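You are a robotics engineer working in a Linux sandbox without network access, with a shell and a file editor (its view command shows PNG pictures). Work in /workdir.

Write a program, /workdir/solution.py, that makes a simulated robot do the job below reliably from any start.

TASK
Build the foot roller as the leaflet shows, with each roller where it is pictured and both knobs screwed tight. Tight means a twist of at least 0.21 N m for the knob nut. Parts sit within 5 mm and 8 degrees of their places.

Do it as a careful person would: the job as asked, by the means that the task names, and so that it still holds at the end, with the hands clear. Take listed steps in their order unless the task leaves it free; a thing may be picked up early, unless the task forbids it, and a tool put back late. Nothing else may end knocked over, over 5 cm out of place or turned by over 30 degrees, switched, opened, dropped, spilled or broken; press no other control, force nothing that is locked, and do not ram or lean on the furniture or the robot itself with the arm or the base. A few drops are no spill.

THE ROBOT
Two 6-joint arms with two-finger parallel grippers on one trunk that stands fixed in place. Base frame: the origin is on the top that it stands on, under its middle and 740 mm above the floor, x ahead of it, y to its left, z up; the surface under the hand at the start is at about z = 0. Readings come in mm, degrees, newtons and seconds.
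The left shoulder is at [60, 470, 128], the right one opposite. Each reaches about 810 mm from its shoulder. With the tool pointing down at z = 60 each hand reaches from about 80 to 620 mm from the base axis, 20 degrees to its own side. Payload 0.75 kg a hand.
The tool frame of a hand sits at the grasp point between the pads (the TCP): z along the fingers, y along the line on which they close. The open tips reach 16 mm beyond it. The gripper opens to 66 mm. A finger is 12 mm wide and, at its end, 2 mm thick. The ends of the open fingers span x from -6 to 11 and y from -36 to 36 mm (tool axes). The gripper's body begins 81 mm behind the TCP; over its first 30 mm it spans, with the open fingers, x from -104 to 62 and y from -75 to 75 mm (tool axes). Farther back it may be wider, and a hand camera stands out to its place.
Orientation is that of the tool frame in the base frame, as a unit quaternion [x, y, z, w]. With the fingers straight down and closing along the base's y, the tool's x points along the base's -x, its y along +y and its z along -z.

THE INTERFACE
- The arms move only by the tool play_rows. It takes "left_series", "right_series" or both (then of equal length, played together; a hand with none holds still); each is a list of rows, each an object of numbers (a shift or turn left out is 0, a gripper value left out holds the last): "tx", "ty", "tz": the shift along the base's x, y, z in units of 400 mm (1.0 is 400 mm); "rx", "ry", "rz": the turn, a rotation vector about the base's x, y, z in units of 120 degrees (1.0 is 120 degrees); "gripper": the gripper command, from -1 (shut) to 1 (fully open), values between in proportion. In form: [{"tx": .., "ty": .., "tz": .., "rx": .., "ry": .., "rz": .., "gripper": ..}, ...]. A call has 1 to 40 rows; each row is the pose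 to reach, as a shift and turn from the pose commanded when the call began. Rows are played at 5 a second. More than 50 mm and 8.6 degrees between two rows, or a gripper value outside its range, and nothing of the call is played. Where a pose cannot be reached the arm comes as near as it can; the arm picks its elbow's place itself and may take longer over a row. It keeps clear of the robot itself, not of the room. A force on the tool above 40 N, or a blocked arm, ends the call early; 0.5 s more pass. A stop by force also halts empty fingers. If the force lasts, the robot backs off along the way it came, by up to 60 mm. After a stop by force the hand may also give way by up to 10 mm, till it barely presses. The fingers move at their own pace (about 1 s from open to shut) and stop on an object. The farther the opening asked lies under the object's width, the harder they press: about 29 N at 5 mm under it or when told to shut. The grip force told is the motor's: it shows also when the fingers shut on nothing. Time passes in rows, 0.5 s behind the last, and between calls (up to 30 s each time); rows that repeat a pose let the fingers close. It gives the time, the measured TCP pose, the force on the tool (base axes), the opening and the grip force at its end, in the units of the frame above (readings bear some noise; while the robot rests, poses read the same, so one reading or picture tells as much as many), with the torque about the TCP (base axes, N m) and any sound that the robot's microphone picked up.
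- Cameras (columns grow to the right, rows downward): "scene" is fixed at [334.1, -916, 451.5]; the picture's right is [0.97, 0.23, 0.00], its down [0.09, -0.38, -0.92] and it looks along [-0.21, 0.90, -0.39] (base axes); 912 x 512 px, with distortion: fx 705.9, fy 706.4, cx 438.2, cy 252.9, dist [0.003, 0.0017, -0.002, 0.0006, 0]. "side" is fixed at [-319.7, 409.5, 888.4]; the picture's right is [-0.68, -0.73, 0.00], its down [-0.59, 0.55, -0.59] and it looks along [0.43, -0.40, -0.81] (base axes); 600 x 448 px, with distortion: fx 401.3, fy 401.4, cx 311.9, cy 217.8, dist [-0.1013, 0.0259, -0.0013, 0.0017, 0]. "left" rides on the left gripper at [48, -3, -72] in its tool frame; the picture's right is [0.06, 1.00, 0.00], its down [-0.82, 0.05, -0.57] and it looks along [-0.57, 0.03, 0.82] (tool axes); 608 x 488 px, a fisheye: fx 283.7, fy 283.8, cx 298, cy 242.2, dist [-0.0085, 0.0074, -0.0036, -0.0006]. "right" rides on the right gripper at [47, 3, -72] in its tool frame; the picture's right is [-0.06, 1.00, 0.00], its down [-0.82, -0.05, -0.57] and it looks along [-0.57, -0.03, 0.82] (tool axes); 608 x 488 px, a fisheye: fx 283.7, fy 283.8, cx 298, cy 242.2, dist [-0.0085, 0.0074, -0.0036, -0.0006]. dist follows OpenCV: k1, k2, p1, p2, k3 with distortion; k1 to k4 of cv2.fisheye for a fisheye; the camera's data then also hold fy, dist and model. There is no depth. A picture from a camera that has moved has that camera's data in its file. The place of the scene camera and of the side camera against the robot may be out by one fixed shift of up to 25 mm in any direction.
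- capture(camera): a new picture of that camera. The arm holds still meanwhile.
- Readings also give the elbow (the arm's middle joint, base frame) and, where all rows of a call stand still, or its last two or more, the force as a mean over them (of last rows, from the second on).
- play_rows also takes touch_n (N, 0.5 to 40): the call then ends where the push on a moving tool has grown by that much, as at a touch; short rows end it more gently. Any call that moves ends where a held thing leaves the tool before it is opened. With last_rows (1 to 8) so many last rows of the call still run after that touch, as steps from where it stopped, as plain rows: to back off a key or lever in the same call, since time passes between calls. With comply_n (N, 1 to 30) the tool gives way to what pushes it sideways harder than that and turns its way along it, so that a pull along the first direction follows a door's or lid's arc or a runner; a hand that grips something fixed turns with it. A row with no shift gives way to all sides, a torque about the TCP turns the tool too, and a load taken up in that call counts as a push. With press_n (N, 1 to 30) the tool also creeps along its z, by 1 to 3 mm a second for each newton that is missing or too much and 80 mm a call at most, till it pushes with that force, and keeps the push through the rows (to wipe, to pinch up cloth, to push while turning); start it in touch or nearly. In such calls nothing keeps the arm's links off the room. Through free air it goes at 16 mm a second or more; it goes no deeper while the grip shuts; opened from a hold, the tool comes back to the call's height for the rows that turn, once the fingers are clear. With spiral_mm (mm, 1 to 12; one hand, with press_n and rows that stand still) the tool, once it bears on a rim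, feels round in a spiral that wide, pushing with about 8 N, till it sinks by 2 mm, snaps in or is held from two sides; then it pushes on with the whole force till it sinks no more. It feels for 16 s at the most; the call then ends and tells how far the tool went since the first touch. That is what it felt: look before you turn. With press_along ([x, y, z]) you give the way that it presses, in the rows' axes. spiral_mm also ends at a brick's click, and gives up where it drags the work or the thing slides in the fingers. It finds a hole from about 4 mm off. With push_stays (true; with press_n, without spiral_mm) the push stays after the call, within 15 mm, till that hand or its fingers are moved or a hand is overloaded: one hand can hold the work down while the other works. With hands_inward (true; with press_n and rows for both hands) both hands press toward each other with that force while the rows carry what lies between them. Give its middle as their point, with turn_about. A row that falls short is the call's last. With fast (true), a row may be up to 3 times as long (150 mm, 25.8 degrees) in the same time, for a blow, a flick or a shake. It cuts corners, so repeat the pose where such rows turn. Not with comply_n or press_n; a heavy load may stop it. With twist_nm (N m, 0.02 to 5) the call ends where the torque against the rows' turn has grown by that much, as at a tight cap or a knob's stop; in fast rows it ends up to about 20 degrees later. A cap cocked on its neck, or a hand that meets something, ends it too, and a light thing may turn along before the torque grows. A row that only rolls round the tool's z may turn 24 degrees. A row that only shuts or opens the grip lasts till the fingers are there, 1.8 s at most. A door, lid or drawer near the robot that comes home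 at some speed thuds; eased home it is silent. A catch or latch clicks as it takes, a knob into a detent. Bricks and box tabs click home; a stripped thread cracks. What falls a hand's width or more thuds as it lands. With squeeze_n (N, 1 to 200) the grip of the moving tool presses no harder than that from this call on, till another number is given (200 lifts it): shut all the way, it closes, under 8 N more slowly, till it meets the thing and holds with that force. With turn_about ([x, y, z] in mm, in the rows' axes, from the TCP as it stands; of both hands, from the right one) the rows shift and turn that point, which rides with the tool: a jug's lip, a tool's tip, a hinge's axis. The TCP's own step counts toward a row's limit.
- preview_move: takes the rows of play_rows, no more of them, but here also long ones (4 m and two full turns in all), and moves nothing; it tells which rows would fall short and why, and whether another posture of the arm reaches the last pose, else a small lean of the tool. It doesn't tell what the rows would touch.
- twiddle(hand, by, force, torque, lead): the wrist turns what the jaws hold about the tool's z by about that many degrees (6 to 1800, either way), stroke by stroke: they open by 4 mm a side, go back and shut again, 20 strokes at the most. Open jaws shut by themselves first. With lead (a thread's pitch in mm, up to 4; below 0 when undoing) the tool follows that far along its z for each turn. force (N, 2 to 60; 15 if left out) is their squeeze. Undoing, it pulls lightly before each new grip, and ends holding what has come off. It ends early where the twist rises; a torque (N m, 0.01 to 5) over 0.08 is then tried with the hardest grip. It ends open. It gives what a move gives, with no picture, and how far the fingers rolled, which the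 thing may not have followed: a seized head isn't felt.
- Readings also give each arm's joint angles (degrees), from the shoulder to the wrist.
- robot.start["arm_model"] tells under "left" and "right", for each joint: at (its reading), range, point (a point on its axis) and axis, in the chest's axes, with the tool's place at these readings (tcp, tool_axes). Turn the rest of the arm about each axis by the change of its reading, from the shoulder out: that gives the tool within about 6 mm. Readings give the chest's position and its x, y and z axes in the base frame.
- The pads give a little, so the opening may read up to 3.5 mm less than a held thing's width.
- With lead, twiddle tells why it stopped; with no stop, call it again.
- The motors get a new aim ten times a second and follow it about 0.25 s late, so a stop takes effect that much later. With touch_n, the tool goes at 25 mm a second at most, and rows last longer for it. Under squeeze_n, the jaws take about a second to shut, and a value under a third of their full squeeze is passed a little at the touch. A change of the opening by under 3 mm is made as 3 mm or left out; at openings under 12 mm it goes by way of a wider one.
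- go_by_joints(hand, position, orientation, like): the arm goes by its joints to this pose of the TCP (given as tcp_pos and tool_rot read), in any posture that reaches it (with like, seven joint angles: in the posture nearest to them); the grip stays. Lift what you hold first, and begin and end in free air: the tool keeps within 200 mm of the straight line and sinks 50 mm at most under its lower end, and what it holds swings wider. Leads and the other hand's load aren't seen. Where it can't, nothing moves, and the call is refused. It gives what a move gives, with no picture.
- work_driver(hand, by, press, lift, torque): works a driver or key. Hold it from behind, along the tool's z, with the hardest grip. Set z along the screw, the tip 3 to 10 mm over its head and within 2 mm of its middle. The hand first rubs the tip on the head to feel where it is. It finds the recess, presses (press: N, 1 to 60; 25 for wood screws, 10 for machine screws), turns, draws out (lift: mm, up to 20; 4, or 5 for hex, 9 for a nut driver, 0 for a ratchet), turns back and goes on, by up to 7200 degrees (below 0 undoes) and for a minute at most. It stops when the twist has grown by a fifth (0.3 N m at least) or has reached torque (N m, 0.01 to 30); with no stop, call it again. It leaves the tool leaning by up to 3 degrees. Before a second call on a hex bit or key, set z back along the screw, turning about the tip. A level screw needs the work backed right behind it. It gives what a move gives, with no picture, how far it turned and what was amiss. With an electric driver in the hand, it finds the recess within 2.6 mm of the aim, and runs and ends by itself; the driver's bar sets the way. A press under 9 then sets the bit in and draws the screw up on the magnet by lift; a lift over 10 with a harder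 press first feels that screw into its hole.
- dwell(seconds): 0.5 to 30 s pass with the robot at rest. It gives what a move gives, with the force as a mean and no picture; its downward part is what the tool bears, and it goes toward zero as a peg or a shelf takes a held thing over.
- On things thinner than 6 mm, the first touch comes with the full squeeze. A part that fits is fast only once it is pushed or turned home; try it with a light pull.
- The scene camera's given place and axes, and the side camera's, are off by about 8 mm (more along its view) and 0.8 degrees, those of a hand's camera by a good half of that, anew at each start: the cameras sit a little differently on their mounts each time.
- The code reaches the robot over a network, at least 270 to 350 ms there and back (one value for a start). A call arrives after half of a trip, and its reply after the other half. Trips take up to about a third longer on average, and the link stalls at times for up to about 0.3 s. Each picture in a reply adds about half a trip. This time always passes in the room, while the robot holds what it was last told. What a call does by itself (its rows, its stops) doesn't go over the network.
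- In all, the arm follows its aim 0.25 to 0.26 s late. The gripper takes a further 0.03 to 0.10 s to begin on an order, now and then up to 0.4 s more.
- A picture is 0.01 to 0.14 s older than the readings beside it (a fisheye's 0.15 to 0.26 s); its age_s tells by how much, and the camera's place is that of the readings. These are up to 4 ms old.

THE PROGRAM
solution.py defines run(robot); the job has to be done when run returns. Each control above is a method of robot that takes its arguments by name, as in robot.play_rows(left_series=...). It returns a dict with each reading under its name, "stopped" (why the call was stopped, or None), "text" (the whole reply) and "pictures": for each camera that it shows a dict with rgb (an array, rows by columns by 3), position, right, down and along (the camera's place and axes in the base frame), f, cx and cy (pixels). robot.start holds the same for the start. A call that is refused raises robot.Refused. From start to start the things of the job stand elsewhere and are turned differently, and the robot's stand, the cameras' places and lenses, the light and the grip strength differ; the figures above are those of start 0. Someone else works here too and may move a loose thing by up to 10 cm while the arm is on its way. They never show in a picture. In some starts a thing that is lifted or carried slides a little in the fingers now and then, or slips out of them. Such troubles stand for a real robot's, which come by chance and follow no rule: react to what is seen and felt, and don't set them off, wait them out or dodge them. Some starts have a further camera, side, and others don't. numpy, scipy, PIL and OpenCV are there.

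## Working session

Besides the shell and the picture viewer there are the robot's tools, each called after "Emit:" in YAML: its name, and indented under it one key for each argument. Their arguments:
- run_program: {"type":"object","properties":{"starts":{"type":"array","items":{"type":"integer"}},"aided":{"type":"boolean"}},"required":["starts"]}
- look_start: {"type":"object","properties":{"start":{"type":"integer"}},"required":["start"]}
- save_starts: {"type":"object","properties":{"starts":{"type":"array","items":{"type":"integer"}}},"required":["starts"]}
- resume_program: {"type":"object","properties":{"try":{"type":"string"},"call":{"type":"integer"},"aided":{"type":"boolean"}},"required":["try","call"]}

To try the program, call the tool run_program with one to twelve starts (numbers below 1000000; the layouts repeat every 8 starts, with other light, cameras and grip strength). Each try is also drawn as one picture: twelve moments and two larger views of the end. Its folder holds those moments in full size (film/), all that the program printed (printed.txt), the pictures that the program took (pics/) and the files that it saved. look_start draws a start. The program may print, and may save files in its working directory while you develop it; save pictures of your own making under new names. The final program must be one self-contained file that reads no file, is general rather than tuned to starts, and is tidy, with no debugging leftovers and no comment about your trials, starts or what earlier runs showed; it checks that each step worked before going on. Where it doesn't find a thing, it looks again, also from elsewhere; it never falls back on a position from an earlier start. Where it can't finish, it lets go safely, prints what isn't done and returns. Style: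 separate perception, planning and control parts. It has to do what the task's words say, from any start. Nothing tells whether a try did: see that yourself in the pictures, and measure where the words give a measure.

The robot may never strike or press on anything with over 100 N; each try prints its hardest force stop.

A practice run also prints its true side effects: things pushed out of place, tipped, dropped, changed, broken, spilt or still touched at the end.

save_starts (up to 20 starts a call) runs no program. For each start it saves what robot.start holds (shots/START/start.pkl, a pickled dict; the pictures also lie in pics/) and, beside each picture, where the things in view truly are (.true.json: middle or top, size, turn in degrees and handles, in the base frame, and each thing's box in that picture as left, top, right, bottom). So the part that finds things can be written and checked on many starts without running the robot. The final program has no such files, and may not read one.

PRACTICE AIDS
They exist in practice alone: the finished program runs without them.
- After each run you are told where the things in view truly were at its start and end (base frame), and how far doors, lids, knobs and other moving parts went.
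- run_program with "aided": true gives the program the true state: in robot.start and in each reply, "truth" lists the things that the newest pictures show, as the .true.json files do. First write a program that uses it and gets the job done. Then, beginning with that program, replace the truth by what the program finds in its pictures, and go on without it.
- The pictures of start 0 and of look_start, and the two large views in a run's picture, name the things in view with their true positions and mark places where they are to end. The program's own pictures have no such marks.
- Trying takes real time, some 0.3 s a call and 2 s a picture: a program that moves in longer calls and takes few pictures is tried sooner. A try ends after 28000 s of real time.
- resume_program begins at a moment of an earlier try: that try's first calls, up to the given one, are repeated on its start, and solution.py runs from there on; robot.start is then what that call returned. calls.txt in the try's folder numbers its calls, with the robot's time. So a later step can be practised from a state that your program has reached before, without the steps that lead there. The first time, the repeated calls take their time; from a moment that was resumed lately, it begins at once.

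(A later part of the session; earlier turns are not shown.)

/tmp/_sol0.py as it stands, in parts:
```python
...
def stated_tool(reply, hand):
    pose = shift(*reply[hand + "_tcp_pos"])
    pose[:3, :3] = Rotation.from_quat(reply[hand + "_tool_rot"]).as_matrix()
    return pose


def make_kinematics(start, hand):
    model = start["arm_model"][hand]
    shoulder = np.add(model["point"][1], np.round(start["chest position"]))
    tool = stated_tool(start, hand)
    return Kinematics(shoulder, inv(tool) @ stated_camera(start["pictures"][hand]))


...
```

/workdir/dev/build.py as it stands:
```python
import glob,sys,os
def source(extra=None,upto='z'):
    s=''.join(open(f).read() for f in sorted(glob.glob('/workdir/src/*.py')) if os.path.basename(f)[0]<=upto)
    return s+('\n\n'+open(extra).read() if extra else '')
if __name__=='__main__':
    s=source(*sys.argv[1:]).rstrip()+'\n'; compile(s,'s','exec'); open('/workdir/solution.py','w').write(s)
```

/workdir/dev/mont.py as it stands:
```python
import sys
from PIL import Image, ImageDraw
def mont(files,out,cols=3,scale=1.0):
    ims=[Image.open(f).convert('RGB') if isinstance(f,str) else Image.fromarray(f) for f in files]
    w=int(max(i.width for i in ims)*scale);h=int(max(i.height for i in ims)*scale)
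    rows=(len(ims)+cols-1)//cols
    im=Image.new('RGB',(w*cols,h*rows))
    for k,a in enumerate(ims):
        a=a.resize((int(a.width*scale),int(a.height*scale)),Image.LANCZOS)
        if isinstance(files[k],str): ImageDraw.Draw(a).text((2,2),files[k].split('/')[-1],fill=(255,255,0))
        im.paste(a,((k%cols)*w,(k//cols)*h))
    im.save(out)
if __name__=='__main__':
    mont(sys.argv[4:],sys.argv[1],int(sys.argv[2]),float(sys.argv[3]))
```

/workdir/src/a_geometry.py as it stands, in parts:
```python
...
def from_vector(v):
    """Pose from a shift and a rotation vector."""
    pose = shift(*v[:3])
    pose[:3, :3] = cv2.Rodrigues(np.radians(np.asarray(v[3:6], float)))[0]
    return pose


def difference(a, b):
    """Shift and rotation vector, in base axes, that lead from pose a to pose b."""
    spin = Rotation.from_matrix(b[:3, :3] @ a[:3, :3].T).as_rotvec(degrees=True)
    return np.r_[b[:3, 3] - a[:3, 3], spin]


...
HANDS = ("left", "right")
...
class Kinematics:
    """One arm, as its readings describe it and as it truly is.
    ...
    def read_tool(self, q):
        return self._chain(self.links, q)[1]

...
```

```bash
cd /workdir; ls runs; sed -n 1,140p runs/010_start3/out.txt | cut -c1-200
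```

```text
002_start0
003_start0
003_start4
004_start10
004_start13
004_start2
004_start5
005_start0
006_start0
007_start0
008_start0
009_start0
009_start1
009_start12
009_start13
009_start14
009_start15
009_start2
009_start3
010_start0
010_start3
#56 141s   stock 19 missing []
#56 141s FILL right axle
#56 141s  pick axle left [364.7 261.7 116.7 120.3 165.0] cost 0.1
#59 155s    track rack ok 0.73/113 [341.5 220.9  -0.8  60.3   0.0] d [-0.4 -0.9 -0.4] 
#59 155s    track_axle axle ok 0.70/81 [364.3 260.8   4.2  -0.0   0.4] d [-0.0  0.0 -0.0] err[-0.2  2.9 -0.8] ttilt 0 tyaw -120
#61 160s    track rack ok 0.59/136 [340.9 221.1  -0.7  60.1   0.0] d [-0.6  0.3  0.1] 
#61 160s    track_axle axle ok 0.76/112 [363.8 261.1   4.4  -0.0   0.3] d [-0.0  0.1  0.0] err[-1.2  2.7 -0.6] ttilt 0 tyaw -120
#62 162s    settle True 1 [-0.9  0.3  0.1] [-0.2 -0.0  0.4] F [ 3.2 -0.8  1.0]
#63 165s    settle True 0 [ 0.5 -0.8 -1.8] [0.0 0.3 0.2] F [-0.1 -1.1  1.8]
#64 167s    grip 10.5
#67 173s    track_held axle ok 0.77/90 [362.0 261.8 186.7   0.9   0.5] d [0.7 1.9 1.5] err[-1.3  3.3 -0.3] ttilt 0 tyaw -120
#69 179s    track_held axle ok 0.68/92 [153.6 -45.0 178.9  39.7   0.9] d [-0.1 -1.3 -4.2] err[ 3.5  1.0 -4.1] ttilt 1 tyaw -81
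#69 179s    track frame ok 0.79/149 [ 159.8   10.0    2.1 -109.9    0.0] d [-0.2 -0.1 -0.2] err[1.8 3.0 1.6] ttilt 0 tyaw -111
#71 183s    track_held axle ok 0.74/91 [149.0 -43.2  67.1  40.2   0.1] d [-0.0  1.3  3.7] err[3.1 0.9 0.1] ttilt 1 tyaw -80
#71 183s    track frame ok 0.73/238 [ 159.8    9.6    1.6 -109.8    0.0] d [-0.1 -0.4 -0.5] err[1.8 2.6 1.1] ttilt 0 tyaw -111
#77 192s    settle True 5 [-0.5 -0.3  0.8] [0.2 0.1 1.7] F [-0.9 -2.7 -1.5]
#78 192s    track_held axle ok 0.71/91 [150.8 -43.4  28.4  38.5   0.1] d [-0.2  0.3  0.0] err[2.9 1.7 0.4] ttilt 1 tyaw -82
#84 201s    settle False 6 [ 0.0 -0.5  4.8] [-0.3 -0.3  0.6] F [-0.1  1.6 -0.3]
#85 201s    track_held axle ok 0.71/91 [150.4 -43.6  24.0  39.7   0.4] d [-0.0  0.0  0.0] err[2.9 1.3 0.0] ttilt 1 tyaw -81
#87 204s    settle True 1 [ 0.1 -0.2  0.8] [-0.1 -0.0 -0.9] F [ 0.2 -1.2 -1.7]
#88 204s    track_held axle ok 0.72/91 [150.7 -44.2  28.5  41.1   0.1] d [-0.0  0.0 -0.0] err[3.8 0.9 0.5] ttilt 1 tyaw -79
#89 206s    settle True 1 [ 0.1 -0.5 -1.9] [-0.1  0.1 -0.6] F [ 0.3 -0.3 -3.0]
#90 206s    track_held axle ok 0.71/91 [150.7 -43.7  31.1  40.8   0.0] d [-0.1  0.1 -0.0] err[3.7 1.3 0.1] ttilt 1 tyaw -80
#91 210s    move miss [ 1.0 -4.7 11.3 -1.5 -0.2 -0.3] F [-1.2 -1.2 10.9] foot [151.7 -49.8  19.9] 
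#95 216s    track_held axle ok 0.74/96 [151.2 -41.6  68.3  40.0   1.4] d [-0.6  3.9  0.4] err[3.6 1.7 0.3] ttilt 1 tyaw -80
#95 216s    track frame ok 0.73/231 [ 159.8    9.5    1.8 -109.8    0.0] d [ 0.1 -0.1  0.2] err[1.8 2.5 1.3] ttilt 0 tyaw -111
#97 220s    settle True 1 [-0.3  0.6  0.1] [-0.2 -0.2  0.2] F [-0.7 -0.1  1.4]
#98 220s    track_held axle ok 0.73/96 [150.7 -44.2  28.5  40.1   0.5] d [-0.2  0.3 -0.1] err[3.1 1.3 0.5] ttilt 0 tyaw -80
#100 224s    settle True 2 [0.2 0.5 1.7] [-0.7 -0.4  0.1] F [ 0.2 -2.6 -0.9]
#101 224s    track_held axle ok 0.71/96 [150.5 -44.9  27.7  40.2   0.8] d [ 0.0  0.1 -0.1] err[3.0 1.4 0.7] ttilt 0 tyaw -80
#105 230s    settle True 3 [-0.6  0.3  0.8] [-0.2 -0.0  0.5] F [-0.4  0.8  0.8]
#106 230s    track_held axle ok 0.73/96 [151.5 -44.6  28.2  39.8   0.1] d [-0.0 -0.0  0.0] err[3.6 1.4 0.2] ttilt 1 tyaw -80
#112 238s    settle True 6 [-0.1  0.6  0.0] [ 0.2 -0.3 -0.3] F [ 0.0 -1.4 -2.1]
#113 238s    track_held axle ok 0.72/96 [150.9 -45.1  29.2  40.7   0.5] d [-0.0  0.0 -0.0] err[3.2 1.3 0.2] ttilt 1 tyaw -80
#114 242s    move miss [ 1.7 -4.7 11.3 -1.5 -0.5 -0.3] F [ 0.0 -1.7 15.0] foot [153.0 -49.8  20.1] 
#118 248s    track_held axle ok 0.71/101 [150.1 -42.0  71.5  40.5   2.0] d [-0.9  4.3  0.6] err[2.6 1.7 0.4] ttilt 2 tyaw -79
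#118 248s    track frame ok 0.72/223 [ 159.6    9.4    1.7 -109.8    0.0] d [-0.2 -0.1 -0.1] err[1.6 2.4 1.2] ttilt 0 tyaw -111
#125 259s    settle True 6 [-0.3  0.3 -0.8] [0.6 0.1 0.3] F [ 0.4 -3.2 -1.3]
#126 259s    track_held axle ok 0.70/101 [150.8 -45.2  27.1  39.9   1.1] d [ 0.0 -0.6 -2.8] err[ 2.8  1.1 -1.9] ttilt 1 tyaw -80
#132 267s    settle False 6 [-0.0  1.4 -1.1] [0.8 0.3 1.9] F [ 1.0 -4.6 -1.0]
#133 267s    track_held axle ok 0.72/101 [150.8 -45.6  30.2  38.4   1.0] d [ 0.0 -0.0 -0.0] err[ 3.5  1.6 -1.8] ttilt 1 tyaw -81
#137 273s    settle True 4 [ 0.3 -0.2 -0.3] [-0.0 -0.0  1.0] F [ 0.2  0.2 -2.0]
#138 273s    track_held axle ok 0.70/101 [150.2 -44.4  29.9  39.3   0.3] d [0.1 0.0 0.0] err[ 3.3  1.9 -2.1] ttilt 0 tyaw -81
#139 275s    settle True 1 [-0.2  0.5 -1.6] [0.2 0.2 1.6] F [-0.1 -1.4 -1.4]
#140 275s    track_held axle ok 0.72/101 [150.6 -44.8  30.6  38.6   0.3] d [-0.0 -0.0 -0.1] err[ 3.4  1.4 -2.4] ttilt 0 tyaw -81
#141 279s    move miss [ 0.0 -6.2  8.6 -1.5 -0.1 -0.1] F [ 0.4 -1.6 14.0] foot [150.5 -51.4  17.3] 
#145 284s    track_held axle ok 0.72/105 [148.7 -40.0  66.0  40.3   1.9] d [-0.7  4.8 -1.4] err[ 3.5  1.8 -4.0] ttilt 3 tyaw -79
#145 284s    track frame ok 0.72/215 [ 159.9    9.4    1.8 -109.8    0.0] d [ 0.3 -0.0  0.1] err[1.9 2.4 1.3] ttilt 0 tyaw -111
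#150 293s    settle True 4 [-0.2  0.6 -1.3] [-0.0 -0.4 -0.6] F [-0.3 -4.3 -0.5]
#151 293s    track_held axle ok 0.72/106 [150.8 -42.8  35.5  40.9   1.7] d [-0.3  2.1  4.6] err[3.5 1.4 0.4] ttilt 1 tyaw -79
#152 295s    settle True 0 [ 0.0  0.7 -0.7] [0.0 0.1 0.1] F [ 1.6 -5.1 -0.5]
#153 295s    track_held axle ok 0.71/106 [150.5 -44.8  29.8  40.1   0.1] d [-0.1  0.0 -0.1] err[3.6 1.3 0.8] ttilt 1 tyaw -79
#159 303s    settle False 6 [-0.7 -0.4 -0.5] [-0.3  0.6  0.5] F [ 0.3 -3.4 -0.4]
#160 303s    track_held axle ok 0.70/106 [151.5 -44.2  29.7  39.8   0.6] d [-0.0  0.0 -0.1] err[3.8 1.7 0.7] ttilt 1 tyaw -80
#165 310s    settle True 5 [ 0.5  0.1 -0.0] [-0.6 -0.1 -1.0] F [-0.2  3.7 -0.1]
#166 310s    track_held axle ok 0.73/106 [150.5 -44.3  29.1  41.2   0.5] d [0.0 0.0 0.0] err[3.7 1.1 1.1] ttilt 0 tyaw -78
#167 314s    move miss [ 0.4 -6.1 11.4 -2.1 -0.3 -0.2] F [-0.2 -2.0 13.0] foot [151.4 -52.5  20.3] 
#169 318s TROUBLE the right axle does not go into place
#169 318s FILL right axle
#171 320s    track_held axle ok 0.71/112 [151.4 -41.7  64.6  40.1   1.6] d [-0.7  4.0 -3.7] err[ 3.6  1.4 -3.4] ttilt 2 tyaw -78
#171 320s    track frame ok 0.69/211 [ 159.7    9.4    1.6 -109.8    0.0] d [-0.2  0.0 -0.2] err[1.7 2.4 1.1] ttilt 0 tyaw -111
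#174 326s    settle True 2 [ 0.5 -0.0  1.4] [-0.1  0.1 -0.4] F [ 0.9 -0.1  1.0]
#175 326s    track_held axle ok 0.70/112 [149.8 -44.2  27.5  40.5   0.2] d [-0.0  0.2 -0.0] err[ 3.8  0.6 -3.5] ttilt 0 tyaw -78
#180 333s    settle True 5 [ 0.1 -0.6  0.1] [-0.1  0.4 -0.0] F [ 0.2  2.4 -0.7]
#181 333s    track_held axle ok 0.69/112 [150.3 -44.0  29.2  40.2   0.2] d [-0.1  0.0 -0.0] err[ 3.0  1.1 -2.8] ttilt 0 tyaw -78
#186 340s    settle True 5 [-0.6 -0.1  1.0] [-0.3  0.2 -0.7] F [-0.3  2.0  0.4]
#187 340s    track_held axle ok 0.69/112 [151.1 -44.2  28.0  41.0   0.2] d [-0.0 -0.0  0.0] err[ 4.0  1.6 -3.0] ttilt 0 tyaw -77
#192 347s    settle True 5 [ 0.4 -0.2  0.8] [-0.5 -0.1 -0.1] F [-0.2  3.5 -0.3]
#193 347s    track_held axle ok 0.70/112 [150.1 -44.1  28.1  40.2   0.4] d [-0.0 -0.0 -0.0] err[ 3.3  1.4 -2.9] ttilt 1 tyaw -78
#194 351s    move miss [ 2.2 -7.0  7.7 -1.1 -0.5 -0.0] F [ 0.2 -1.6 11.7] foot [153.5 -51.6  16.4] 
#198 357s    track_held axle ok 0.74/115 [149.6 -42.6  69.2  40.1   1.3] d [-1.1  3.3  0.6] err[ 3.1  2.0 -2.8] ttilt 2 tyaw -77
#198 357s    track frame ok 0.70/210 [ 159.5    9.5    1.4 -109.8    0.0] d [-0.2  0.1 -0.3] err[1.5 2.5 0.9] ttilt 0 tyaw -111
#199 360s    settle True 0 [0.3 0.4 0.1] [-0.1 -0.2 -0.3] F [-0.6 -0.1  1.3]
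#200 360s    track_held axle ok 0.71/116 [150.1 -43.9  28.4  40.5   0.4] d [-0.0  0.4 -0.0] err[ 3.4  1.8 -2.6] ttilt 1 tyaw -77
#204 366s    settle True 4 [-0.3  0.6 -1.5] [-0.1  0.4  0.6] F [-0.4 -3.4 -0.5]
#205 366s    track_held axle ok 0.72/115 [150.5 -44.8  30.4  39.6   0.3] d [ 0.0  0.1 -0.0] err[ 3.2  1.1 -2.6] ttilt 1 tyaw -78
#206 368s    settle True 1 [-0.3  0.2 -1.7] [-0.3  0.4  0.6] F [ 0.7 -3.3 -0.8]
#207 368s    track_held axle ok 0.73/115 [150.6 -44.5  30.5  39.6   0.3] d [ 0.0 -0.0 -0.0] err[ 3.2  1.3 -2.5] ttilt 1 tyaw -78
#210 372s    settle True 3 [0.5 0.4 1.6] [-0.6 -0.3 -0.7] F [-0.4 -1.4 -1.7]
#211 372s    track_held axle ok 0.72/116 [150.0 -44.8  27.6  41.0   0.4] d [ 0.0 -0.0  0.0] err[ 3.3  0.8 -2.4] ttilt 1 tyaw -76
#212 376s    move miss [ 1.2 -6.4  8.2 -1.7  0.0  0.1] F [-0.3 -2.1 12.7] foot [151.3 -51.9  16.7] 
#216 382s    track_held axle ok 0.72/121 [149.2 -40.5  68.7  40.6   2.3] d [-0.8  4.9  1.0] err[ 3.1  1.9 -2.3] ttilt 3 tyaw -74
#216 382s    track frame ok 0.70/209 [ 159.8    9.1    1.3 -109.8    0.0] d [ 0.3 -0.4 -0.1] err[1.8 2.1 0.8] ttilt 0 tyaw -110
#219 388s    settle True 2 [-0.6 -0.2 -0.6] [-0.1  0.4  0.5] F [ 0.3 -1.4 -0.8]
#220 388s    track_held axle ok 0.73/120 [151.2 -44.1  29.5  39.7   0.3] d [ 0.0  0.4 -0.0] err[ 2.9  1.8 -1.5] ttilt 1 tyaw -75
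#224 394s    settle True 4 [0.0 0.2 0.8] [-0.7  0.4  0.6] F [-0.7 -1.9 -2.3]
#225 394s    track_held axle ok 0.74/120 [150.6 -45.0  28.1  39.6   0.5] d [ 0.0 -0.0 -0.0] err[ 3.2  1.4 -1.9] ttilt 1 tyaw -75
#226 396s    settle True 1 [0.1 0.6 0.1] [-0.5  0.4  0.6] F [-0.3 -2.3 -1.4]
#227 396s    track_held axle ok 0.74/120 [150.7 -45.2  28.8  39.6   0.6] d [ 0.0 -0.0 -0.0] err[ 3.4  1.2 -2.2] ttilt 1 tyaw -75
#229 399s    settle True 2 [ 0.0 -0.5 -0.7] [-0.8 -0.1 -0.7] F [ 0.3 -1.1 -1.2]
#230 399s    track_held axle ok 0.70/121 [150.7 -43.9  29.5  40.9   0.6] d [ 0.1 -0.0 -0.0] err[ 3.8  1.3 -2.5] ttilt 1 tyaw -73
#231 403s    move miss [ 1.0 -1.2  3.1 -0.4 -0.2 -0.1] F [ 0.0 -0.9  1.5] foot [151.9 -44.5  11.4] 
#232 404s    move miss [ 0.7 -1.3  2.4 -0.0 -0.2 -0.0] F [1.1 0.6 0.3] foot [151.5 -43.9   8.7] 
#233 404s    track_held axle ok 0.72/107 [151.2 -44.4   9.1  40.2   0.4] d [-0.4  1.6  0.4] err[ 3.3  1.0 -1.9] ttilt 2 tyaw -73
#238 413s    track frame ok 0.69/155 [ 160.1    9.0    1.1 -109.8    0.0] d [ 0.3 -0.1 -0.2] err[2.1 2.0 0.6] ttilt 0 tyaw -110
#238 413s    track_axle axle ok 0.59/98 [150.8 -42.7   6.1  -0.0   0.3] d [ 0.1 -0.0 -0.1] err[3.1 2.5 1.1] ttilt 0 tyaw -77
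#238 413s FILL middle axle
#238 413s  pick axle left [340.9 221.1 116.3 120.1 165.0] cost 0.1
#241 419s    track rack ok 0.79/128 [341.3 222.2  -1.0  61.0   0.0] d [ 0.3  1.0 -0.3] 
#241 419s    track_axle axle ok 0.71/79 [341.2 222.2   4.0   0.0   0.4] d [-0.1  0.0 -0.0] err[ 0.5  3.8 -1.0] ttilt 0 tyaw -120
#243 425s    track rack ok 0.71/112 [341.1 222.1  -0.8  60.8   0.0] d [-0.1 -0.1  0.2] 
#243 425s    track_axle axle ok 0.73/114 [341.1 222.1   4.3  -0.0   0.5] d [ 0.1 -0.0  0.1] err[-0.0  3.6 -0.7] ttilt 0 tyaw -120
#244 426s    settle True 1 [ 0.0 -0.5  0.4] [-0.4 -0.1  0.2] F [ 1.1 -1.1 -0.5]
#246 431s    settle True 1 [-1.0  0.3 -1.2] [ 0.3  0.0 -0.1] F [1.0 0.1 1.9]
#247 432s    grip 10.5
#250 439s    track_held axle ok 0.66/92 [338.6 222.2 186.2   0.1   1.1] d [0.6 2.3 2.1] err[-0.8  2.1  0.1] ttilt 0 tyaw -120
#252 444s    track_held axle ok 0.70/92 [169.9   3.3 177.1  40.2   1.0] d [-0.2 -1.1 -3.6] err[ 2.9  1.5 -3.9] ttilt 1 tyaw -79
#252 444s    track frame ok 0.79/180 [ 159.6    9.4    1.2 -110.0    0.0] d [-0.5  0.3  0.1] err[1.6 2.4 0.7] ttilt 0 tyaw -110
#254 447s    track_held axle ok 0.66/92 [169.1   1.5  63.5  40.3   1.6] d [ 0.1 -0.2  0.1] err[ 3.4  1.4 -2.6] ttilt 1 tyaw -79
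#254 447s    track frame ok 0.75/222 [ 159.9    9.5    1.6 -110.0    0.0] d [0.3 0.1 0.3] err[1.9 2.5 1.1] ttilt 0 tyaw -110
#255 450s    settle True 0 [-0.0 -0.4 -1.0] [ 0.2  0.2 -0.3] F [ 1.9 -0.2  1.6]
#256 450s    track_held axle ok 0.61/92 [168.2   4.9  29.1  40.3   0.3] d [-0.1  0.1 -0.5] err[ 3.3  0.5 -3.9] ttilt 0 tyaw -79
#259 455s    settle True 3 [0.2 0.6 0.0] [-0.3 -0.0 -0.4] F [-0.9 -1.2 -1.1]
#260 455s    track_held axle ok 0.68/92 [168.2   4.7  32.6  40.5   0.7] d [-0.0  1.4  3.8] err[3.2 0.9 0.6] ttilt 0 tyaw -79
#263 460s    settle True 2 [ 0.1 -0.4 -0.6] [-0.2 -0.6 -0.7] F [ 0.9 -2.4 -0.7]
#264 460s    track_held axle ok 0.67/92 [168.5   4.7  29.7  40.8   0.5] d [ 0.1 -0.1 -0.0] err[ 3.2  0.7 -0.3] ttilt 1 tyaw -79
#270 468s    settle True 6 [-0.1 -0.0 -1.0] [-0.3 -0.3  1.2] F [ 0.6 -1.7 -1.3]
#271 468s    track_held axle ok 0.68/92 [168.6   4.2  29.9  38.8   0.4] d [ 0.0  0.0 -0.1] err[ 3.0  0.9 -0.1] ttilt 1 tyaw -81
#272 472s    move miss [ 3.0 -5.9 11.2 -1.6 -0.7 -0.1] F [ 0.3 -1.3 14.2] foot [172.4  -2.5  19.8] 
#276 478s    track_held axle ok 0.67/98 [167.5   8.2  68.8  39.9   2.4] d [-0.9  5.9  0.8] err[3.2 1.4 0.7] ttilt 2 tyaw -79
#276 478s    track frame ok 0.76/214 [ 159.9    9.3    1.8 -110.0    0.0] d [-0.0 -0.2  0.2] err[1.9 2.3 1.3] ttilt 0 tyaw -110
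#283 489s    settle False 6 [-1.3 -0.2 -0.3] [ 0.1 -0.1  0.3] F [0.7 1.3 0.8]
#284 489s    track_held axle ok 0.67/98 [169.5   5.2  29.3  39.8   0.5] d [-0.1  0.6 -0.2] err[2.8 1.7 0.3] ttilt 1 tyaw -79
#290 497s    settle False 6 [ 0.2  1.1 -0.1] [-0.3 -0.3  0.9] F [ 0.1 -0.3  0.1]
#291 497s    track_held axle ok 0.67/98 [168.1   3.1  29.1  39.2   0.5] d [ 0.1  0.0 -0.0] err[3.5 0.7 0.1] ttilt 1 tyaw -80
#297 505s    settle True 6 [ 0.1  0.5 -0.0] [-0.4 -0.1  0.7] F [-0.4  1.0 -0.6]
#298 505s    track_held axle ok 0.67/98 [168.1   3.8  29.0  39.3   0.5] d [ 0.0  0.0 -0.1] err[ 3.4  1.3 -0.0] ttilt 1 tyaw -79
#300 508s    settle True 2 [-0.0 -0.7  0.4] [-0.8 -0.4  0.5] F [-0.6  1.9 -0.2]
#301 508s    track_held axle ok 0.67/98 [168.3   4.2  28.5  39.7   0.7] d [ 0.1  0.0 -0.0] err[2.9 1.6 0.5] ttilt 1 tyaw -79
#302 512s    move miss [ 3.5 -6.8 11.3 -1.7 -0.5  0.2] F [ 0.4 -1.3 13.9] foot [172.6  -3.7  20.2] 
#306 518s    track_held axle ok 0.72/104 [168.3   7.1  69.3  40.0   2.2] d [-1.0  5.3  0.7] err[2.8 1.5 0.3] ttilt 2 tyaw -77
#306 518s    track frame ok 0.76/202 [ 159.7    8.9    1.7 -110.0    0.0] d [-0.2 -0.4 -0.0] err[1.7 1.9 1.2] ttilt 0 tyaw -110
#313 529s    settle True 6 [-0.1 -0.5 -1.1] [ 0.3 -0.2 -1.8] F [ 0.9 -0.6 -1.7]
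#314 529s    track_held axle ok 0.68/103 [168.1   4.5  30.2  41.8   0.4] d [-0.1  0.4 -0.1] err[2.6 1.6 1.2] ttilt 1 tyaw -75
#318 535s    settle True 4 [-0.5 -0.4  0.3] [-0.2 -0.2 -0.3] F [0.7 1.8 0.7]
#319 535s    track_held axle ok 0.67/103 [168.9   4.1  28.5  40.4   0.4] d [ 0.1 -0.0 -0.1] err[3.1 0.7 0.5] ttilt 1 tyaw -77
#320 537s    settle True 1 [ 0.0 -0.0  0.4] [-0.4 -0.4 -0.7] F [-0.6  0.4  0.4]
#321 537s    track_held axle ok 0.65/103 [168.7   4.0  28.5  41.0   0.5] d [ 0.0  0.0 -0.0] err[3.2 1.6 0.5] ttilt 1 tyaw -76
#325 542s    settle True 4 [-0.3  0.5 -0.2] [-0.5 -0.0  1.1] F [-0.4  2.4 -0.4]
#326 542s    track_held axle ok 0.68/103 [168.5   3.3  29.3  39.1   0.5] d [-0.0  0.0 -0.0] err[3.6 0.7 0.3] ttilt 1 tyaw -78
```

```bash
cd /workdir/dev; python3 - <<'E'
from S import *
for d in ('010_start3','010_start0'):
    c=pickle.load(open(f'/workdir/runs/{d}/cal.pkl','rb')); K={h:Kinematics(c['sh'][h],c['mount'][h]) for h in HANDS}
    print(c['mount'])
    M=c['moves']; k=0
    for a,b in zip(M,M[1:]):
        if a[1]==b[1] and b[0]-a[0]==2:
            k+=1
            if k<60 and (k>20 or k%4==0): print(a[0],a[1],a[7],a[8],'dq',b[2]-a[5],'dT',difference(K[a[1]].read_tool(a[5]),K[a[1]].read_tool(b[2])), len(a[4]))
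E
sed -n 70,80p ../runs/010_start3/calls.txt | cut -c1-300; cat ../runs/010_start3/pics/078*.json
```

```text
{'left': array([[  0.06,  -0.82,  -0.57,  48.18],
       [  1.  ,   0.05,   0.03,  -3.57],
       [  0.  ,  -0.57,   0.82, -71.94],
       [  0.  ,   0.  ,   0.  ,   1.  ]]), 'right': array([[ -0.06,  -0.82,  -0.57,  47.47],
       [  1.  ,  -0.05,  -0.03,   4.59],
       [  0.  ,  -0.57,   0.82, -71.62],
       [  0.  ,   0.  ,   0.  ,   1.  ]])}
12 left None 66.0 dq [-0.08  0.32 -0.45 -0.19  0.03 -0.17] dT [ 0.06 -2.18  0.18 -0.17  0.12  0.06] 11
20 left None 66.0 dq [ 0.09  0.14 -0.19  0.11  0.02  0.06] dT [ 0.71 -0.88  0.3  -0.04 -0.1   0.05] 24
28 left None 66.0 dq [ 0.03  0.24 -0.28 -0.06 -0.13 -0.04] dT [ 0.85 -1.61  0.3  -0.18 -0.02  0.06] 7
38 right None 66.0 dq [-0.02  0.58 -0.84  0.15  0.2  -0.02] dT [1.44 2.58 0.32 0.14 0.08 0.05] 11
46 right None 66.0 dq [-0.15 -0.07 -0.06 -0.03  0.02 -0.19] dT [ 0.93 -0.04  0.67  0.07 -0.    0.03] 24
48 right None 66.0 dq [-0.47  0.37 -0.3   0.11 -0.16 -0.38] dT [ 0.97  2.48  0.1   0.11  0.19 -0.1 ] 23
50 right None 66.0 dq [-0.19  0.2  -0.26 -0.1  -0.1  -0.24] dT [ 1.48  0.97  0.35  0.11 -0.08  0.04] 19
52 right None 66.0 dq [-0.34  0.16 -0.04  0.23 -0.31 -0.4 ] dT [ 1.26  1.05  0.09  0.19 -0.04  0.03] 13
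54 right None 66.0 dq [-0.22  0.23 -0.3   0.1  -0.04 -0.14] dT [ 1.54  0.89  0.38  0.13  0.01 -0.06] 8
58 left None 34.0 dq [-0.09  0.24 -0.33 -0.1   0.12 -0.19] dT [ 0.55 -1.39  0.41 -0.1   0.12  0.1 ] 15
60 left None 34.0 dq [-0.26  0.1  -0.19 -0.1   0.04 -0.35] dT [-0.42 -2.08  0.45 -0.07  0.08  0.08] 20
66 left axle 10.5 dq [-0.28  0.2  -0.26 -0.13  0.08 -0.38] dT [-0.47 -2.18  0.18 -0.05  0.16  0.04] 13
68 left axle 10.5 dq [ 0.02  0.63 -1.09 -0.05  0.37 -0.17] dT [ 0.37 -1.83  0.19 -0.11  0.08  0.16] 19
70 left axle 10.5 dq [-0.    0.24 -0.38 -0.05 -0.05 -0.13] dT [ 0.11 -1.75  0.17 -0.2   0.05  0.12] 12
77 left axle 10.5 dq [ 0.02  0.27 -0.53 -0.1   0.17 -0.03] dT [ 0.21 -1.7   0.67 -0.11  0.09  0.07] 2
84 left axle 10.5 dq [ 0.    0.28 -0.46 -0.05  0.06 -0.1 ] dT [ 0.19 -1.78  0.18 -0.13  0.06  0.11] 2
87 left axle 10.5 dq [ 0.07  0.26 -0.52 -0.13  0.06  0.11] dT [ 0.54 -1.97  0.7  -0.21  0.06 -0.02] 2
89 left axle 10.5 dq [ 0.03  0.24 -0.48 -0.04  0.06 -0.01] dT [ 0.45 -1.81  0.7  -0.19  0.01  0.05] 2
94 left axle 10.5 dq [ 0.01  0.3  -0.53 -0.02  0.09 -0.08] dT [ 0.3  -1.83  0.5  -0.15  0.02  0.08] 4
97 left axle 10.5 dq [-0.03  0.25 -0.37  0.03  0.01 -0.15] dT [ 0.12 -1.57 -0.02 -0.1  -0.    0.11] 2
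100 left axle 10.5 dq [ 0.03  0.22 -0.43 -0.09  0.02  0.01] dT [ 0.34 -1.81  0.7  -0.21  0.05  0.04] 2
105 left axle 10.5 dq [ 0.05  0.35 -0.55 -0.07  0.13 -0.03] dT [ 0.62 -1.94  0.15 -0.09  0.06  0.09] 2
112 left axle 10.5 dq [ 0.    0.26 -0.45 -0.   -0.02 -0.14] dT [ 0.35 -2.    0.46 -0.21  0.01  0.13] 2
117 left axle 10.5 dq [ 0.03  0.28 -0.51 -0.14  0.04  0.04] dT [ 0.14 -1.96  0.6  -0.2   0.09 -0.  ] 4
125 left axle 10.5 dq [ 0.05  0.26 -0.45 -0.13  0.07  0.05] dT [ 0.38 -1.75  0.43 -0.14  0.09  0.03] 2
132 left axle 10.5 dq [ 0.04  0.23 -0.4  -0.04  0.03 -0.08] dT [ 0.55 -1.61  0.36 -0.14  0.04  0.12] 2
137 left axle 10.5 dq [ 0.09  0.17 -0.37 -0.24 -0.05  0.1 ] dT [ 0.4  -1.76  0.85 -0.28  0.16  0.04] 2
139 left axle 10.5 dq [ 0.03  0.32 -0.55 -0.08  0.18 -0.  ] dT [ 0.33 -1.84  0.35 -0.06  0.07  0.04] 2
144 left axle 10.5 dq [ 0.08  0.28 -0.47 -0.2   0.06  0.02] dT [ 0.4  -1.76  0.39 -0.16  0.17  0.08] 4
150 left axle 10.5 dq [ 0.06  0.27 -0.52 -0.1   0.15 -0.  ] dT [ 0.59 -1.76  0.7  -0.12  0.08  0.08] 2
152 left axle 10.5 dq [ 0.05  0.21 -0.37 -0.16  0.03  0.07] dT [ 0.32 -1.55  0.43 -0.15  0.1   0.02] 3
159 left axle 10.5 dq [ 0.01  0.21 -0.34 -0.01 -0.09 -0.13] dT [ 0.39 -1.79  0.39 -0.22  0.03  0.13] 2
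165 left axle 10.5 dq [ 0.04  0.27 -0.41 -0.04  0.02 -0.02] dT [ 0.57 -1.73  0.17 -0.12  0.03  0.07] 2
170 left axle 10.5 dq [ 0.    0.29 -0.52 -0.14  0.1  -0.12] dT [-0.06 -2.    0.69 -0.16  0.16  0.13] 4
174 left axle 10.5 dq [ 0.03  0.33 -0.55 -0.14  0.16  0.05] dT [ 0.22 -2.04  0.34 -0.08  0.11  0.02] 2
180 left axle 10.5 dq [ 0.03  0.28 -0.51 -0.1   0.11 -0.  ] dT [ 0.34 -1.99  0.71 -0.14  0.07  0.05] 2
186 left axle 10.5 dq [ 0.06  0.27 -0.46 -0.12  0.09 -0.  ] dT [ 0.5  -1.77  0.41 -0.12  0.1   0.09] 2
192 left axle 10.5 dq [ 0.04  0.28 -0.46 -0.13  0.09  0.09] dT [ 0.36 -1.8   0.34 -0.11  0.07 -0.  ] 2
197 left axle 10.5 dq [-0.    0.23 -0.35 -0.15 -0.03 -0.  ] dT [-0.17 -1.71  0.3  -0.17  0.12  0.02] 4
199 left axle 10.5 dq [ 0.05  0.23 -0.35 -0.1   0.03  0.02] dT [ 0.47 -1.5   0.22 -0.11  0.07  0.06] 9
204 left axle 10.5 dq [ 0.04  0.25 -0.42 -0.17  0.05  0.1 ] dT [ 0.25 -1.77  0.47 -0.14  0.09 -0.01] 2
206 left axle 10.5 dq [ 0.04  0.25 -0.42 -0.17  0.06  0.1 ] dT [ 0.26 -1.76  0.46 -0.13  0.1   0.  ] 2
210 left axle 10.5 dq [ 0.    0.24 -0.47 -0.    0.08 -0.05] dT [ 0.33 -1.9   0.77 -0.15 -0.    0.04] 2
215 left axle 10.5 dq [ 0.02  0.19 -0.34 -0.09 -0.05 -0.06] dT [ 0.21 -1.62  0.71 -0.22  0.08  0.09] 4
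{'left': array([[  0.06,  -0.82,  -0.57,  48.73],
       [  1.  ,   0.05,   0.03,  -2.52],
       [  0.  ,  -0.57,   0.82, -72.03],
       [  0.  ,   0.  ,   0.  ,   1.  ]]), 'right': array([[ -0.06,  -0.82,  -0.57,  45.92],
       [  1.  ,  -0.05,  -0.03,   3.66],
       [ -0.  ,  -0.57,   0.82, -71.85],
       [  0.  ,   0.  ,   0.  ,   1.  ]])}
12 left None 66.0 dq [-0.25 -0.25  0.33 -0.17 -0.43 -0.32] dT [-2.05 -1.35  0.23 -0.36 -0.01  0.1 ] 11
20 left None 66.0 dq [-0.2   0.12 -0.1   0.19 -0.04 -0.19] dT [-0.52 -0.76  0.01 -0.09 -0.19 -0.  ] 24
28 left None 66.0 dq [-0.29  0.03 -0.07  0.14 -0.17 -0.29] dT [-0.65 -1.28  0.31 -0.14 -0.17  0.03] 8
38 right None 66.0 dq [-0.42  0.38 -0.48  0.2   0.11 -0.31] dT [ 3.11  0.16 -0.12  0.13  0.11 -0.06] 11
46 right None 66.0 dq [-0.19 -0.28  0.3  -0.   -0.12 -0.22] dT [ 1.17 -1.08 -0.04  0.06  0.02  0.05] 24
48 right None 66.0 dq [-0.82 -0.06  0.08 -0.05  0.   -0.8 ] dT [ 2.86  0.06 -0.19  0.04  0.08 -0.04] 22
50 right None 66.0 dq [-0.45 -0.12 -0.04 -0.03 -0.04 -0.46] dT [ 1.44 -0.85  0.55  0.18  0.03 -0.01] 19
52 right None 66.0 dq [-0.8  -0.04  0.21  0.51 -0.13 -0.78] dT [ 1.8  -0.86 -1.03  0.01  0.12 -0.07] 14
54 right None 66.0 dq [-0.39 -0.05  0.09  0.08 -0.13 -0.29] dT [ 1.78 -0.85 -0.17  0.09 -0.02 -0.09] 8
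58 left None 34.0 dq [-0.25  0.08 -0.1  -0.08 -0.13 -0.17] dT [-1.12 -1.71  0.24 -0.18  0.03 -0.06] 19
60 left None 34.0 dq [-0.21 -0.38  0.44 -0.38 -0.2  -0.2 ] dT [-3.09 -0.27  0.64 -0.28  0.23  0.1 ] 27
65 left axle 10.5 dq [-0.19 -0.35  0.42 -0.34 -0.21 -0.29] dT [-2.78 -0.26  0.49 -0.24  0.22  0.06] 13
67 left axle 10.5 dq [-0.2   0.35 -0.66  0.12  0.16 -0.16] dT [-1.25 -1.51  0.24 -0.12 -0.1  -0.01] 22
69 left axle 10.5 dq [-0.16  0.22 -0.43  0.07  0.05 -0.17] dT [-0.98 -1.59  0.4  -0.14 -0.06  0.01] 8
73 left axle 10.5 dq [-0.15  0.07 -0.18  0.05 -0.17 -0.16] dT [-0.99 -1.49  0.56 -0.27 -0.07  0.01] 2
80 left axle 10.5 dq [-0.17  0.06 -0.15  0.1  -0.18 -0.12] dT [-1.04 -1.41  0.42 -0.24 -0.12 -0.05] 2
87 left axle 10.5 dq [-0.18  0.06 -0.11  0.07 -0.18 -0.18] dT [-1.24 -1.31  0.25 -0.22 -0.07 -0.01] 2
89 left axle 10.5 dq [-0.15  0.1  -0.22 -0.02 -0.09 -0.17] dT [-1.22 -1.39  0.41 -0.21  0.02  0.02] 2
94 left axle 10.6 dq [-0.23  0.11 -0.22  0.2  -0.17 -0.28] dT [-1.22 -1.63  0.39 -0.24 -0.18  0.06] 4
99 left axle 10.6 dq [-0.21  0.11 -0.29  0.15 -0.01 -0.25] dT [-1.22 -1.47  0.73 -0.17 -0.12  0.02] 2
104 left axle 10.6 dq [-0.23  0.04 -0.07  0.16 -0.22 -0.3 ] dT [-1.43 -1.33  0.25 -0.22 -0.13  0.05] 2
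108 left axle 10.6 dq [-0.19  0.14 -0.03  0.15 -0.13 -0.31] dT [-1.21 -0.83 -1.07 -0.   -0.06  0.09] 2
113 left axle 10.6 dq [-0.22  0.08 -0.15  0.17 -0.15 -0.29] dT [-1.3  -1.33  0.35 -0.19 -0.13  0.06] 4
116 left axle 10.6 dq [-0.22  0.04 -0.15  0.22 -0.13 -0.32] dT [-1.19 -1.28  0.64 -0.19 -0.15  0.06] 2
120 left axle 10.6 dq [-0.17  0.07 -0.14  0.15 -0.11 -0.25] dT [-0.95 -1.17  0.31 -0.16 -0.09  0.05] 2
123 left axle 10.6 dq [-0.2   0.18 -0.3   0.16  0.04 -0.3 ] dT [-1.18 -1.36  0.08 -0.06 -0.06  0.06] 2
130 left axle 10.6 dq [-0.23  0.09 -0.22  0.22 -0.09 -0.34] dT [-1.24 -1.48  0.61 -0.19 -0.14  0.06] 2
135 left axle 10.6 dq [-0.14  0.06 -0.19  0.01 -0.15 -0.11] dT [-1.   -1.43  0.82 -0.27 -0.03 -0.03] 4
143 left axle 10.6 dq [-0.19  0.17 -0.33  0.1   0.01 -0.26] dT [-1.2  -1.63  0.54 -0.14 -0.02  0.04] 2
148 left axle 10.6 dq [-0.23  0.08 -0.22  0.22 -0.09 -0.25] dT [-1.25 -1.47  0.75 -0.19 -0.16 -0.03] 2
156 left axle 10.6 dq [-0.18  0.1  -0.26  0.16 -0.02 -0.32] dT [-1.01 -1.37  0.73 -0.16 -0.06  0.08] 2
164 left axle 10.6 dq [-0.23  0.07 -0.17  0.16 -0.11 -0.3 ] dT [-1.51 -1.41  0.59 -0.19 -0.08  0.01] 2
167 left axle 10.6 dq [-0.23  0.05 -0.11  0.2  -0.2  -0.28] dT [-1.43 -1.45  0.52 -0.23 -0.13 -0.02] 3
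172 left None 21.6 dq [-0.23  0.01 -0.07  0.18 -0.23 -0.36] dT [-1.44 -1.27  0.64 -0.26 -0.09  0.11] 5
175 left None 33.6 dq [-0.41 -0.11  0.04  0.08 -0.19 -0.38] dT [-1.57 -1.37  0.46 -0.17 -0.12 -0.03] 15
177 left None 33.6 dq [-0.18 -0.33  0.32 -0.37 -0.06 -0.17] dT [-2.76 -0.33  0.7  -0.24  0.23  0.08] 27
184 left axle 10.5 dq [-0.15 -0.4   0.42 -0.35 -0.1  -0.2 ] dT [-2.78  0.18  0.61 -0.24  0.22  0.  ] 13
186 left axle 10.5 dq [-0.23  0.24 -0.44  0.05 -0.01 -0.32] dT [-1.43 -1.79  0.42 -0.21 -0.02  0.1 ] 22
188 left axle 10.5 dq [-0.19  0.09 -0.17  0.08 -0.12 -0.25] dT [-1.15 -1.4   0.35 -0.18 -0.06  0.05] 11
196 left axle 10.5 dq [-0.2   0.02 -0.09  0.07 -0.15 -0.27] dT [-1.29 -1.24  0.49 -0.21 -0.06  0.06] 2
200 left axle 10.5 dq [-0.23  0.05 -0.14  0.16 -0.17 -0.26] dT [-1.22 -1.5   0.54 -0.22 -0.16 -0.  ] 2
204 left axle 10.5 dq [-0.18  0.07 -0.21  0.01 -0.1  -0.17] dT [-1.24 -1.58  0.67 -0.23 -0.03 -0.01] 2
209 left axle 10.5 dq [-0.19  0.05 -0.19  0.03 -0.06 -0.16] dT [-1.28 -1.39  0.78 -0.2  -0.04 -0.04] 2
212 left axle 10.6 dq [-0.16  0.05 -0.1  -0.01 -0.2  -0.08] dT [-1.13 -1.42  0.31 -0.24 -0.03 -0.08] 3
70 182.7 s play_rows
71 183.1 s capture
72 185.9 s play_rows
73 187.2 s play_rows
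74 188.5 s play_rows
75 189.7 s play_rows
76 191.0 s play_rows
77 192.3 s play_rows
78 192.6 s capture
79 194.2 s play_rows
80 195.5 s play_rowscat: '../runs/010_start3/pics/078*.json': No such file or directory
```

```bash
cd /workdir/dev; python3 - <<'E'
from S import *
from scipy.optimize import least_squares
for d in ('010_start3','010_start0'):
    c=pickle.load(open(f'/workdir/runs/{d}/cal.pkl','rb')); K={h:Kinematics(c['sh'][h],c['mount'][h]) for h in HANDS}
    M=c['moves']
    for h in HANDS:
        P=[(K[h].read_tool(a[5]),K[h].read_tool(b[2])@K[h].mount) for a,b in zip(M,M[1:]) if a[1]==b[1]==h and b[0]-a[0]==2]
        def res(x): return np.concatenate([difference(from_vector(x[:6])@T@K[h].mount@from_vector(x[6:]),C)*(1,1,1,3,3,3) for T,C in P])
        r=least_squares(res,np.zeros(12),loss='soft_l1',f_scale=.2)
        R=res(r.x).reshape(-1,6)/(1,1,1,3,3,3)
        print(d,h,len(P),'B',r.x[:6],'M',r.x[6:],(K[h].mount@from_vector(r.x[6:]))[:3,3],'res',R.std(0),np.abs(R).max(0))
st=pickle.load(open('/workdir/shots/3/start.pkl','rb'))
print({k:v for k,v in st['pictures']['left'].items() if k!='rgb'})
print(st['arm_model']['left'])
for s in range(8):
    st=pickle.load(open(f'/workdir/shots/{s}/start.pkl','rb'))
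    for h in HANDS:
        k=make_kinematics(st,h); q=np.delete(st[h+'_joint angles'],2)
        print(s,h,difference(k.read_tool(q),stated_tool(st,h)),k.mount[:3,3],st['chest position'])
E
ls ../runs/010_start3/pics | head -5; ls ../runs/008_start0 ../runs/007_start0
```

```text
010_start3 left 194 B [-0.59 -1.05  0.45  0.    0.03 -0.  ] M [ 0.68  0.32  0.72 -0.14  0.01 -0.1 ] [ 47.55  -2.85 -71.53] res [0.17 0.18 0.21 0.05 0.05 0.06] [0.46 0.49 0.71 0.15 0.14 0.19]
010_start3 right 63 B [-0.4   1.51  0.21 -0.    0.03  0.01] M [-1.84  0.04  0.04 -0.14  0.02  0.02] [ 47.52   2.75 -71.62] res [ 0.16  0.2  17.19  0.1   0.06  0.11] [  0.43   0.89 137.53   0.66   0.28   0.83]
010_start0 left 112 B [-1.43  0.08  0.7  -0.01  0.04  0.01] M [-0.37  0.54  1.26 -0.21  0.07  0.07] [ 47.55  -2.82 -71.31] res [0.19 0.17 0.22 0.06 0.05 0.05] [0.46 0.41 1.33 0.19 0.21 0.24]
010_start0 right 39 B [ 1.17  0.61  0.38 -0.02  0.05  0.02] M [-0.96 -1.52 -0.54 -0.09 -0.02  0.05] [ 47.53   2.79 -71.42] res [0.14 0.15 0.18 0.05 0.05 0.05] [0.35 0.38 0.35 0.12 0.11 0.16]
{'position': array([359.9, 309.7, 314.6]), 'right': array([-0.06,  1.  ,  0.01]), 'down': array([0.82, 0.04, 0.57]), 'along': array([ 0.57,  0.04, -0.82]), 'f': 283.7, 'cx': 298.0, 'cy': 242.2, 'fy': 283.8, 'dist': array([-0.01,  0.01, -0.  , -0.  ]), 'model': 'fisheye', 'age_s': 0.222}
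{'at': [24.24, 4.64, 0.0, 81.59, -0.05, 94.39, 24.15], 'range': [[-175.0, 175.0], [-104.0, 70.0], [0.0, 0.0], [2.0, 178.0], [-175.0, 175.0], [-105.0, 126.0], [-175.0, 175.0]], 'point': [[60.0, 470.0, -48.0], [60.0, 470.0, 0.0], [60.0, 470.0, 0.0], [136.2, 435.7, 294.2], [318.2, 353.7, 307.4], [409.2, 312.7, 313.9], [408.2, 313.3, 209.2]], 'axis': [[0.0, 0.0, -1.0], [0.4106, 0.9118, 0.0], [0.0, 0.0, 0.0], [0.4106, 0.9118, 0.0], [-0.9098, 0.4097, -0.0657], [0.4106, 0.9118, 0.0008], [0.0096, -0.0053, 0.9999]], 'slides': [False, False, False, False, False, False, False], 'tcp': [407.4, 313.8, 114.2], 'tool_axes': [[-1.0, 0.0007, 0.0088], [0.0008, 1.0, 0.0053], [-0.0088, 0.0053, -0.9999]]}
0 left [  -0.21 -419.27   -0.13    0.83   -0.13   -0.22] [ 48.73  -2.52 -72.03] [-0.1, -0.1, 128.1]
0 right [-0.33  0.04  0.37 -0.02 -0.13 -0.1 ] [ 45.92   3.66 -71.85] [-0.1, -0.1, 128.1]
1 left [  -0.04 -522.14    0.01    0.66   -0.06    0.09] [ 46.94  -1.57 -72.03] [0.1, 0.0, 128.0]
1 right [-0.17 -0.22  0.2  -0.09  0.09  0.13] [ 47.97   1.39 -71.54] [0.1, 0.0, 128.0]
2 left [   0.27 -872.82    0.74    1.64   -0.09   -0.35] [ 46.47  -2.89 -71.78] [0.1, 0.0, 127.9]
2 right [-0.16 -0.48  0.12 -0.06 -0.07 -0.08] [ 48.71   2.46 -71.73] [0.1, 0.0, 127.9]
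3 left [  -0.12 -312.53   -0.01    0.59   -0.09   -0.  ] [ 48.18  -3.57 -71.94] [0.2, -0.0, 128.0]
3 right [-0.25 -0.01  0.01 -0.   -0.14 -0.09] [ 47.47   4.59 -71.62] [0.2, -0.0, 128.0]
4 left [  -0.03 -518.     -0.09    0.99   -0.11   -0.1 ] [ 46.63  -2.52 -71.84] [-0.0, -0.0, 128.0]
4 right [-0.14 -0.34  0.01 -0.02 -0.14 -0.05] [ 48.17   1.95 -71.72] [-0.0, -0.0, 128.0]
5 left [  -0.02 -816.62   -0.34    1.09   -0.02   -0.25] [ 46.87  -1.67 -71.95] [-0.2, -0.0, 128.0]
5 right [-0.18 -0.54 -0.13 -0.04 -0.06 -0.1 ] [ 47.38   1.37 -71.83] [-0.2, -0.0, 128.0]
6 left [  -0.37 -286.56   -0.25    0.27   -0.03   -0.36] [ 48.03  -3.05 -72.02] [-0.0, -0.2, 127.8]
6 right [-0.43  0.    0.29 -0.   -0.14 -0.07] [ 46.76   3.99 -71.83] [-0.0, -0.2, 127.8]
7 left [  -0.22 -457.41    0.02    0.72   -0.01   -0.1 ] [ 46.78  -3.17 -71.75] [0.1, 0.0, 128.0]
7 right [-0.29  0.14 -0.07  0.04 -0.06  0.01] [ 48.97   2.63 -71.95] [0.1, 0.0, 128.0]
000_left.json
000_left.png
000_right.json
000_right.png
000_scene.json
../runs/007_start0:
calls.txt
film
film.png
log.pkl
out.txt
pics
printed.txt
solution.py

../runs/008_start0:
calls.txt
film
film.png
log.pkl
out.txt
pics
printed.txt
solution.py
```

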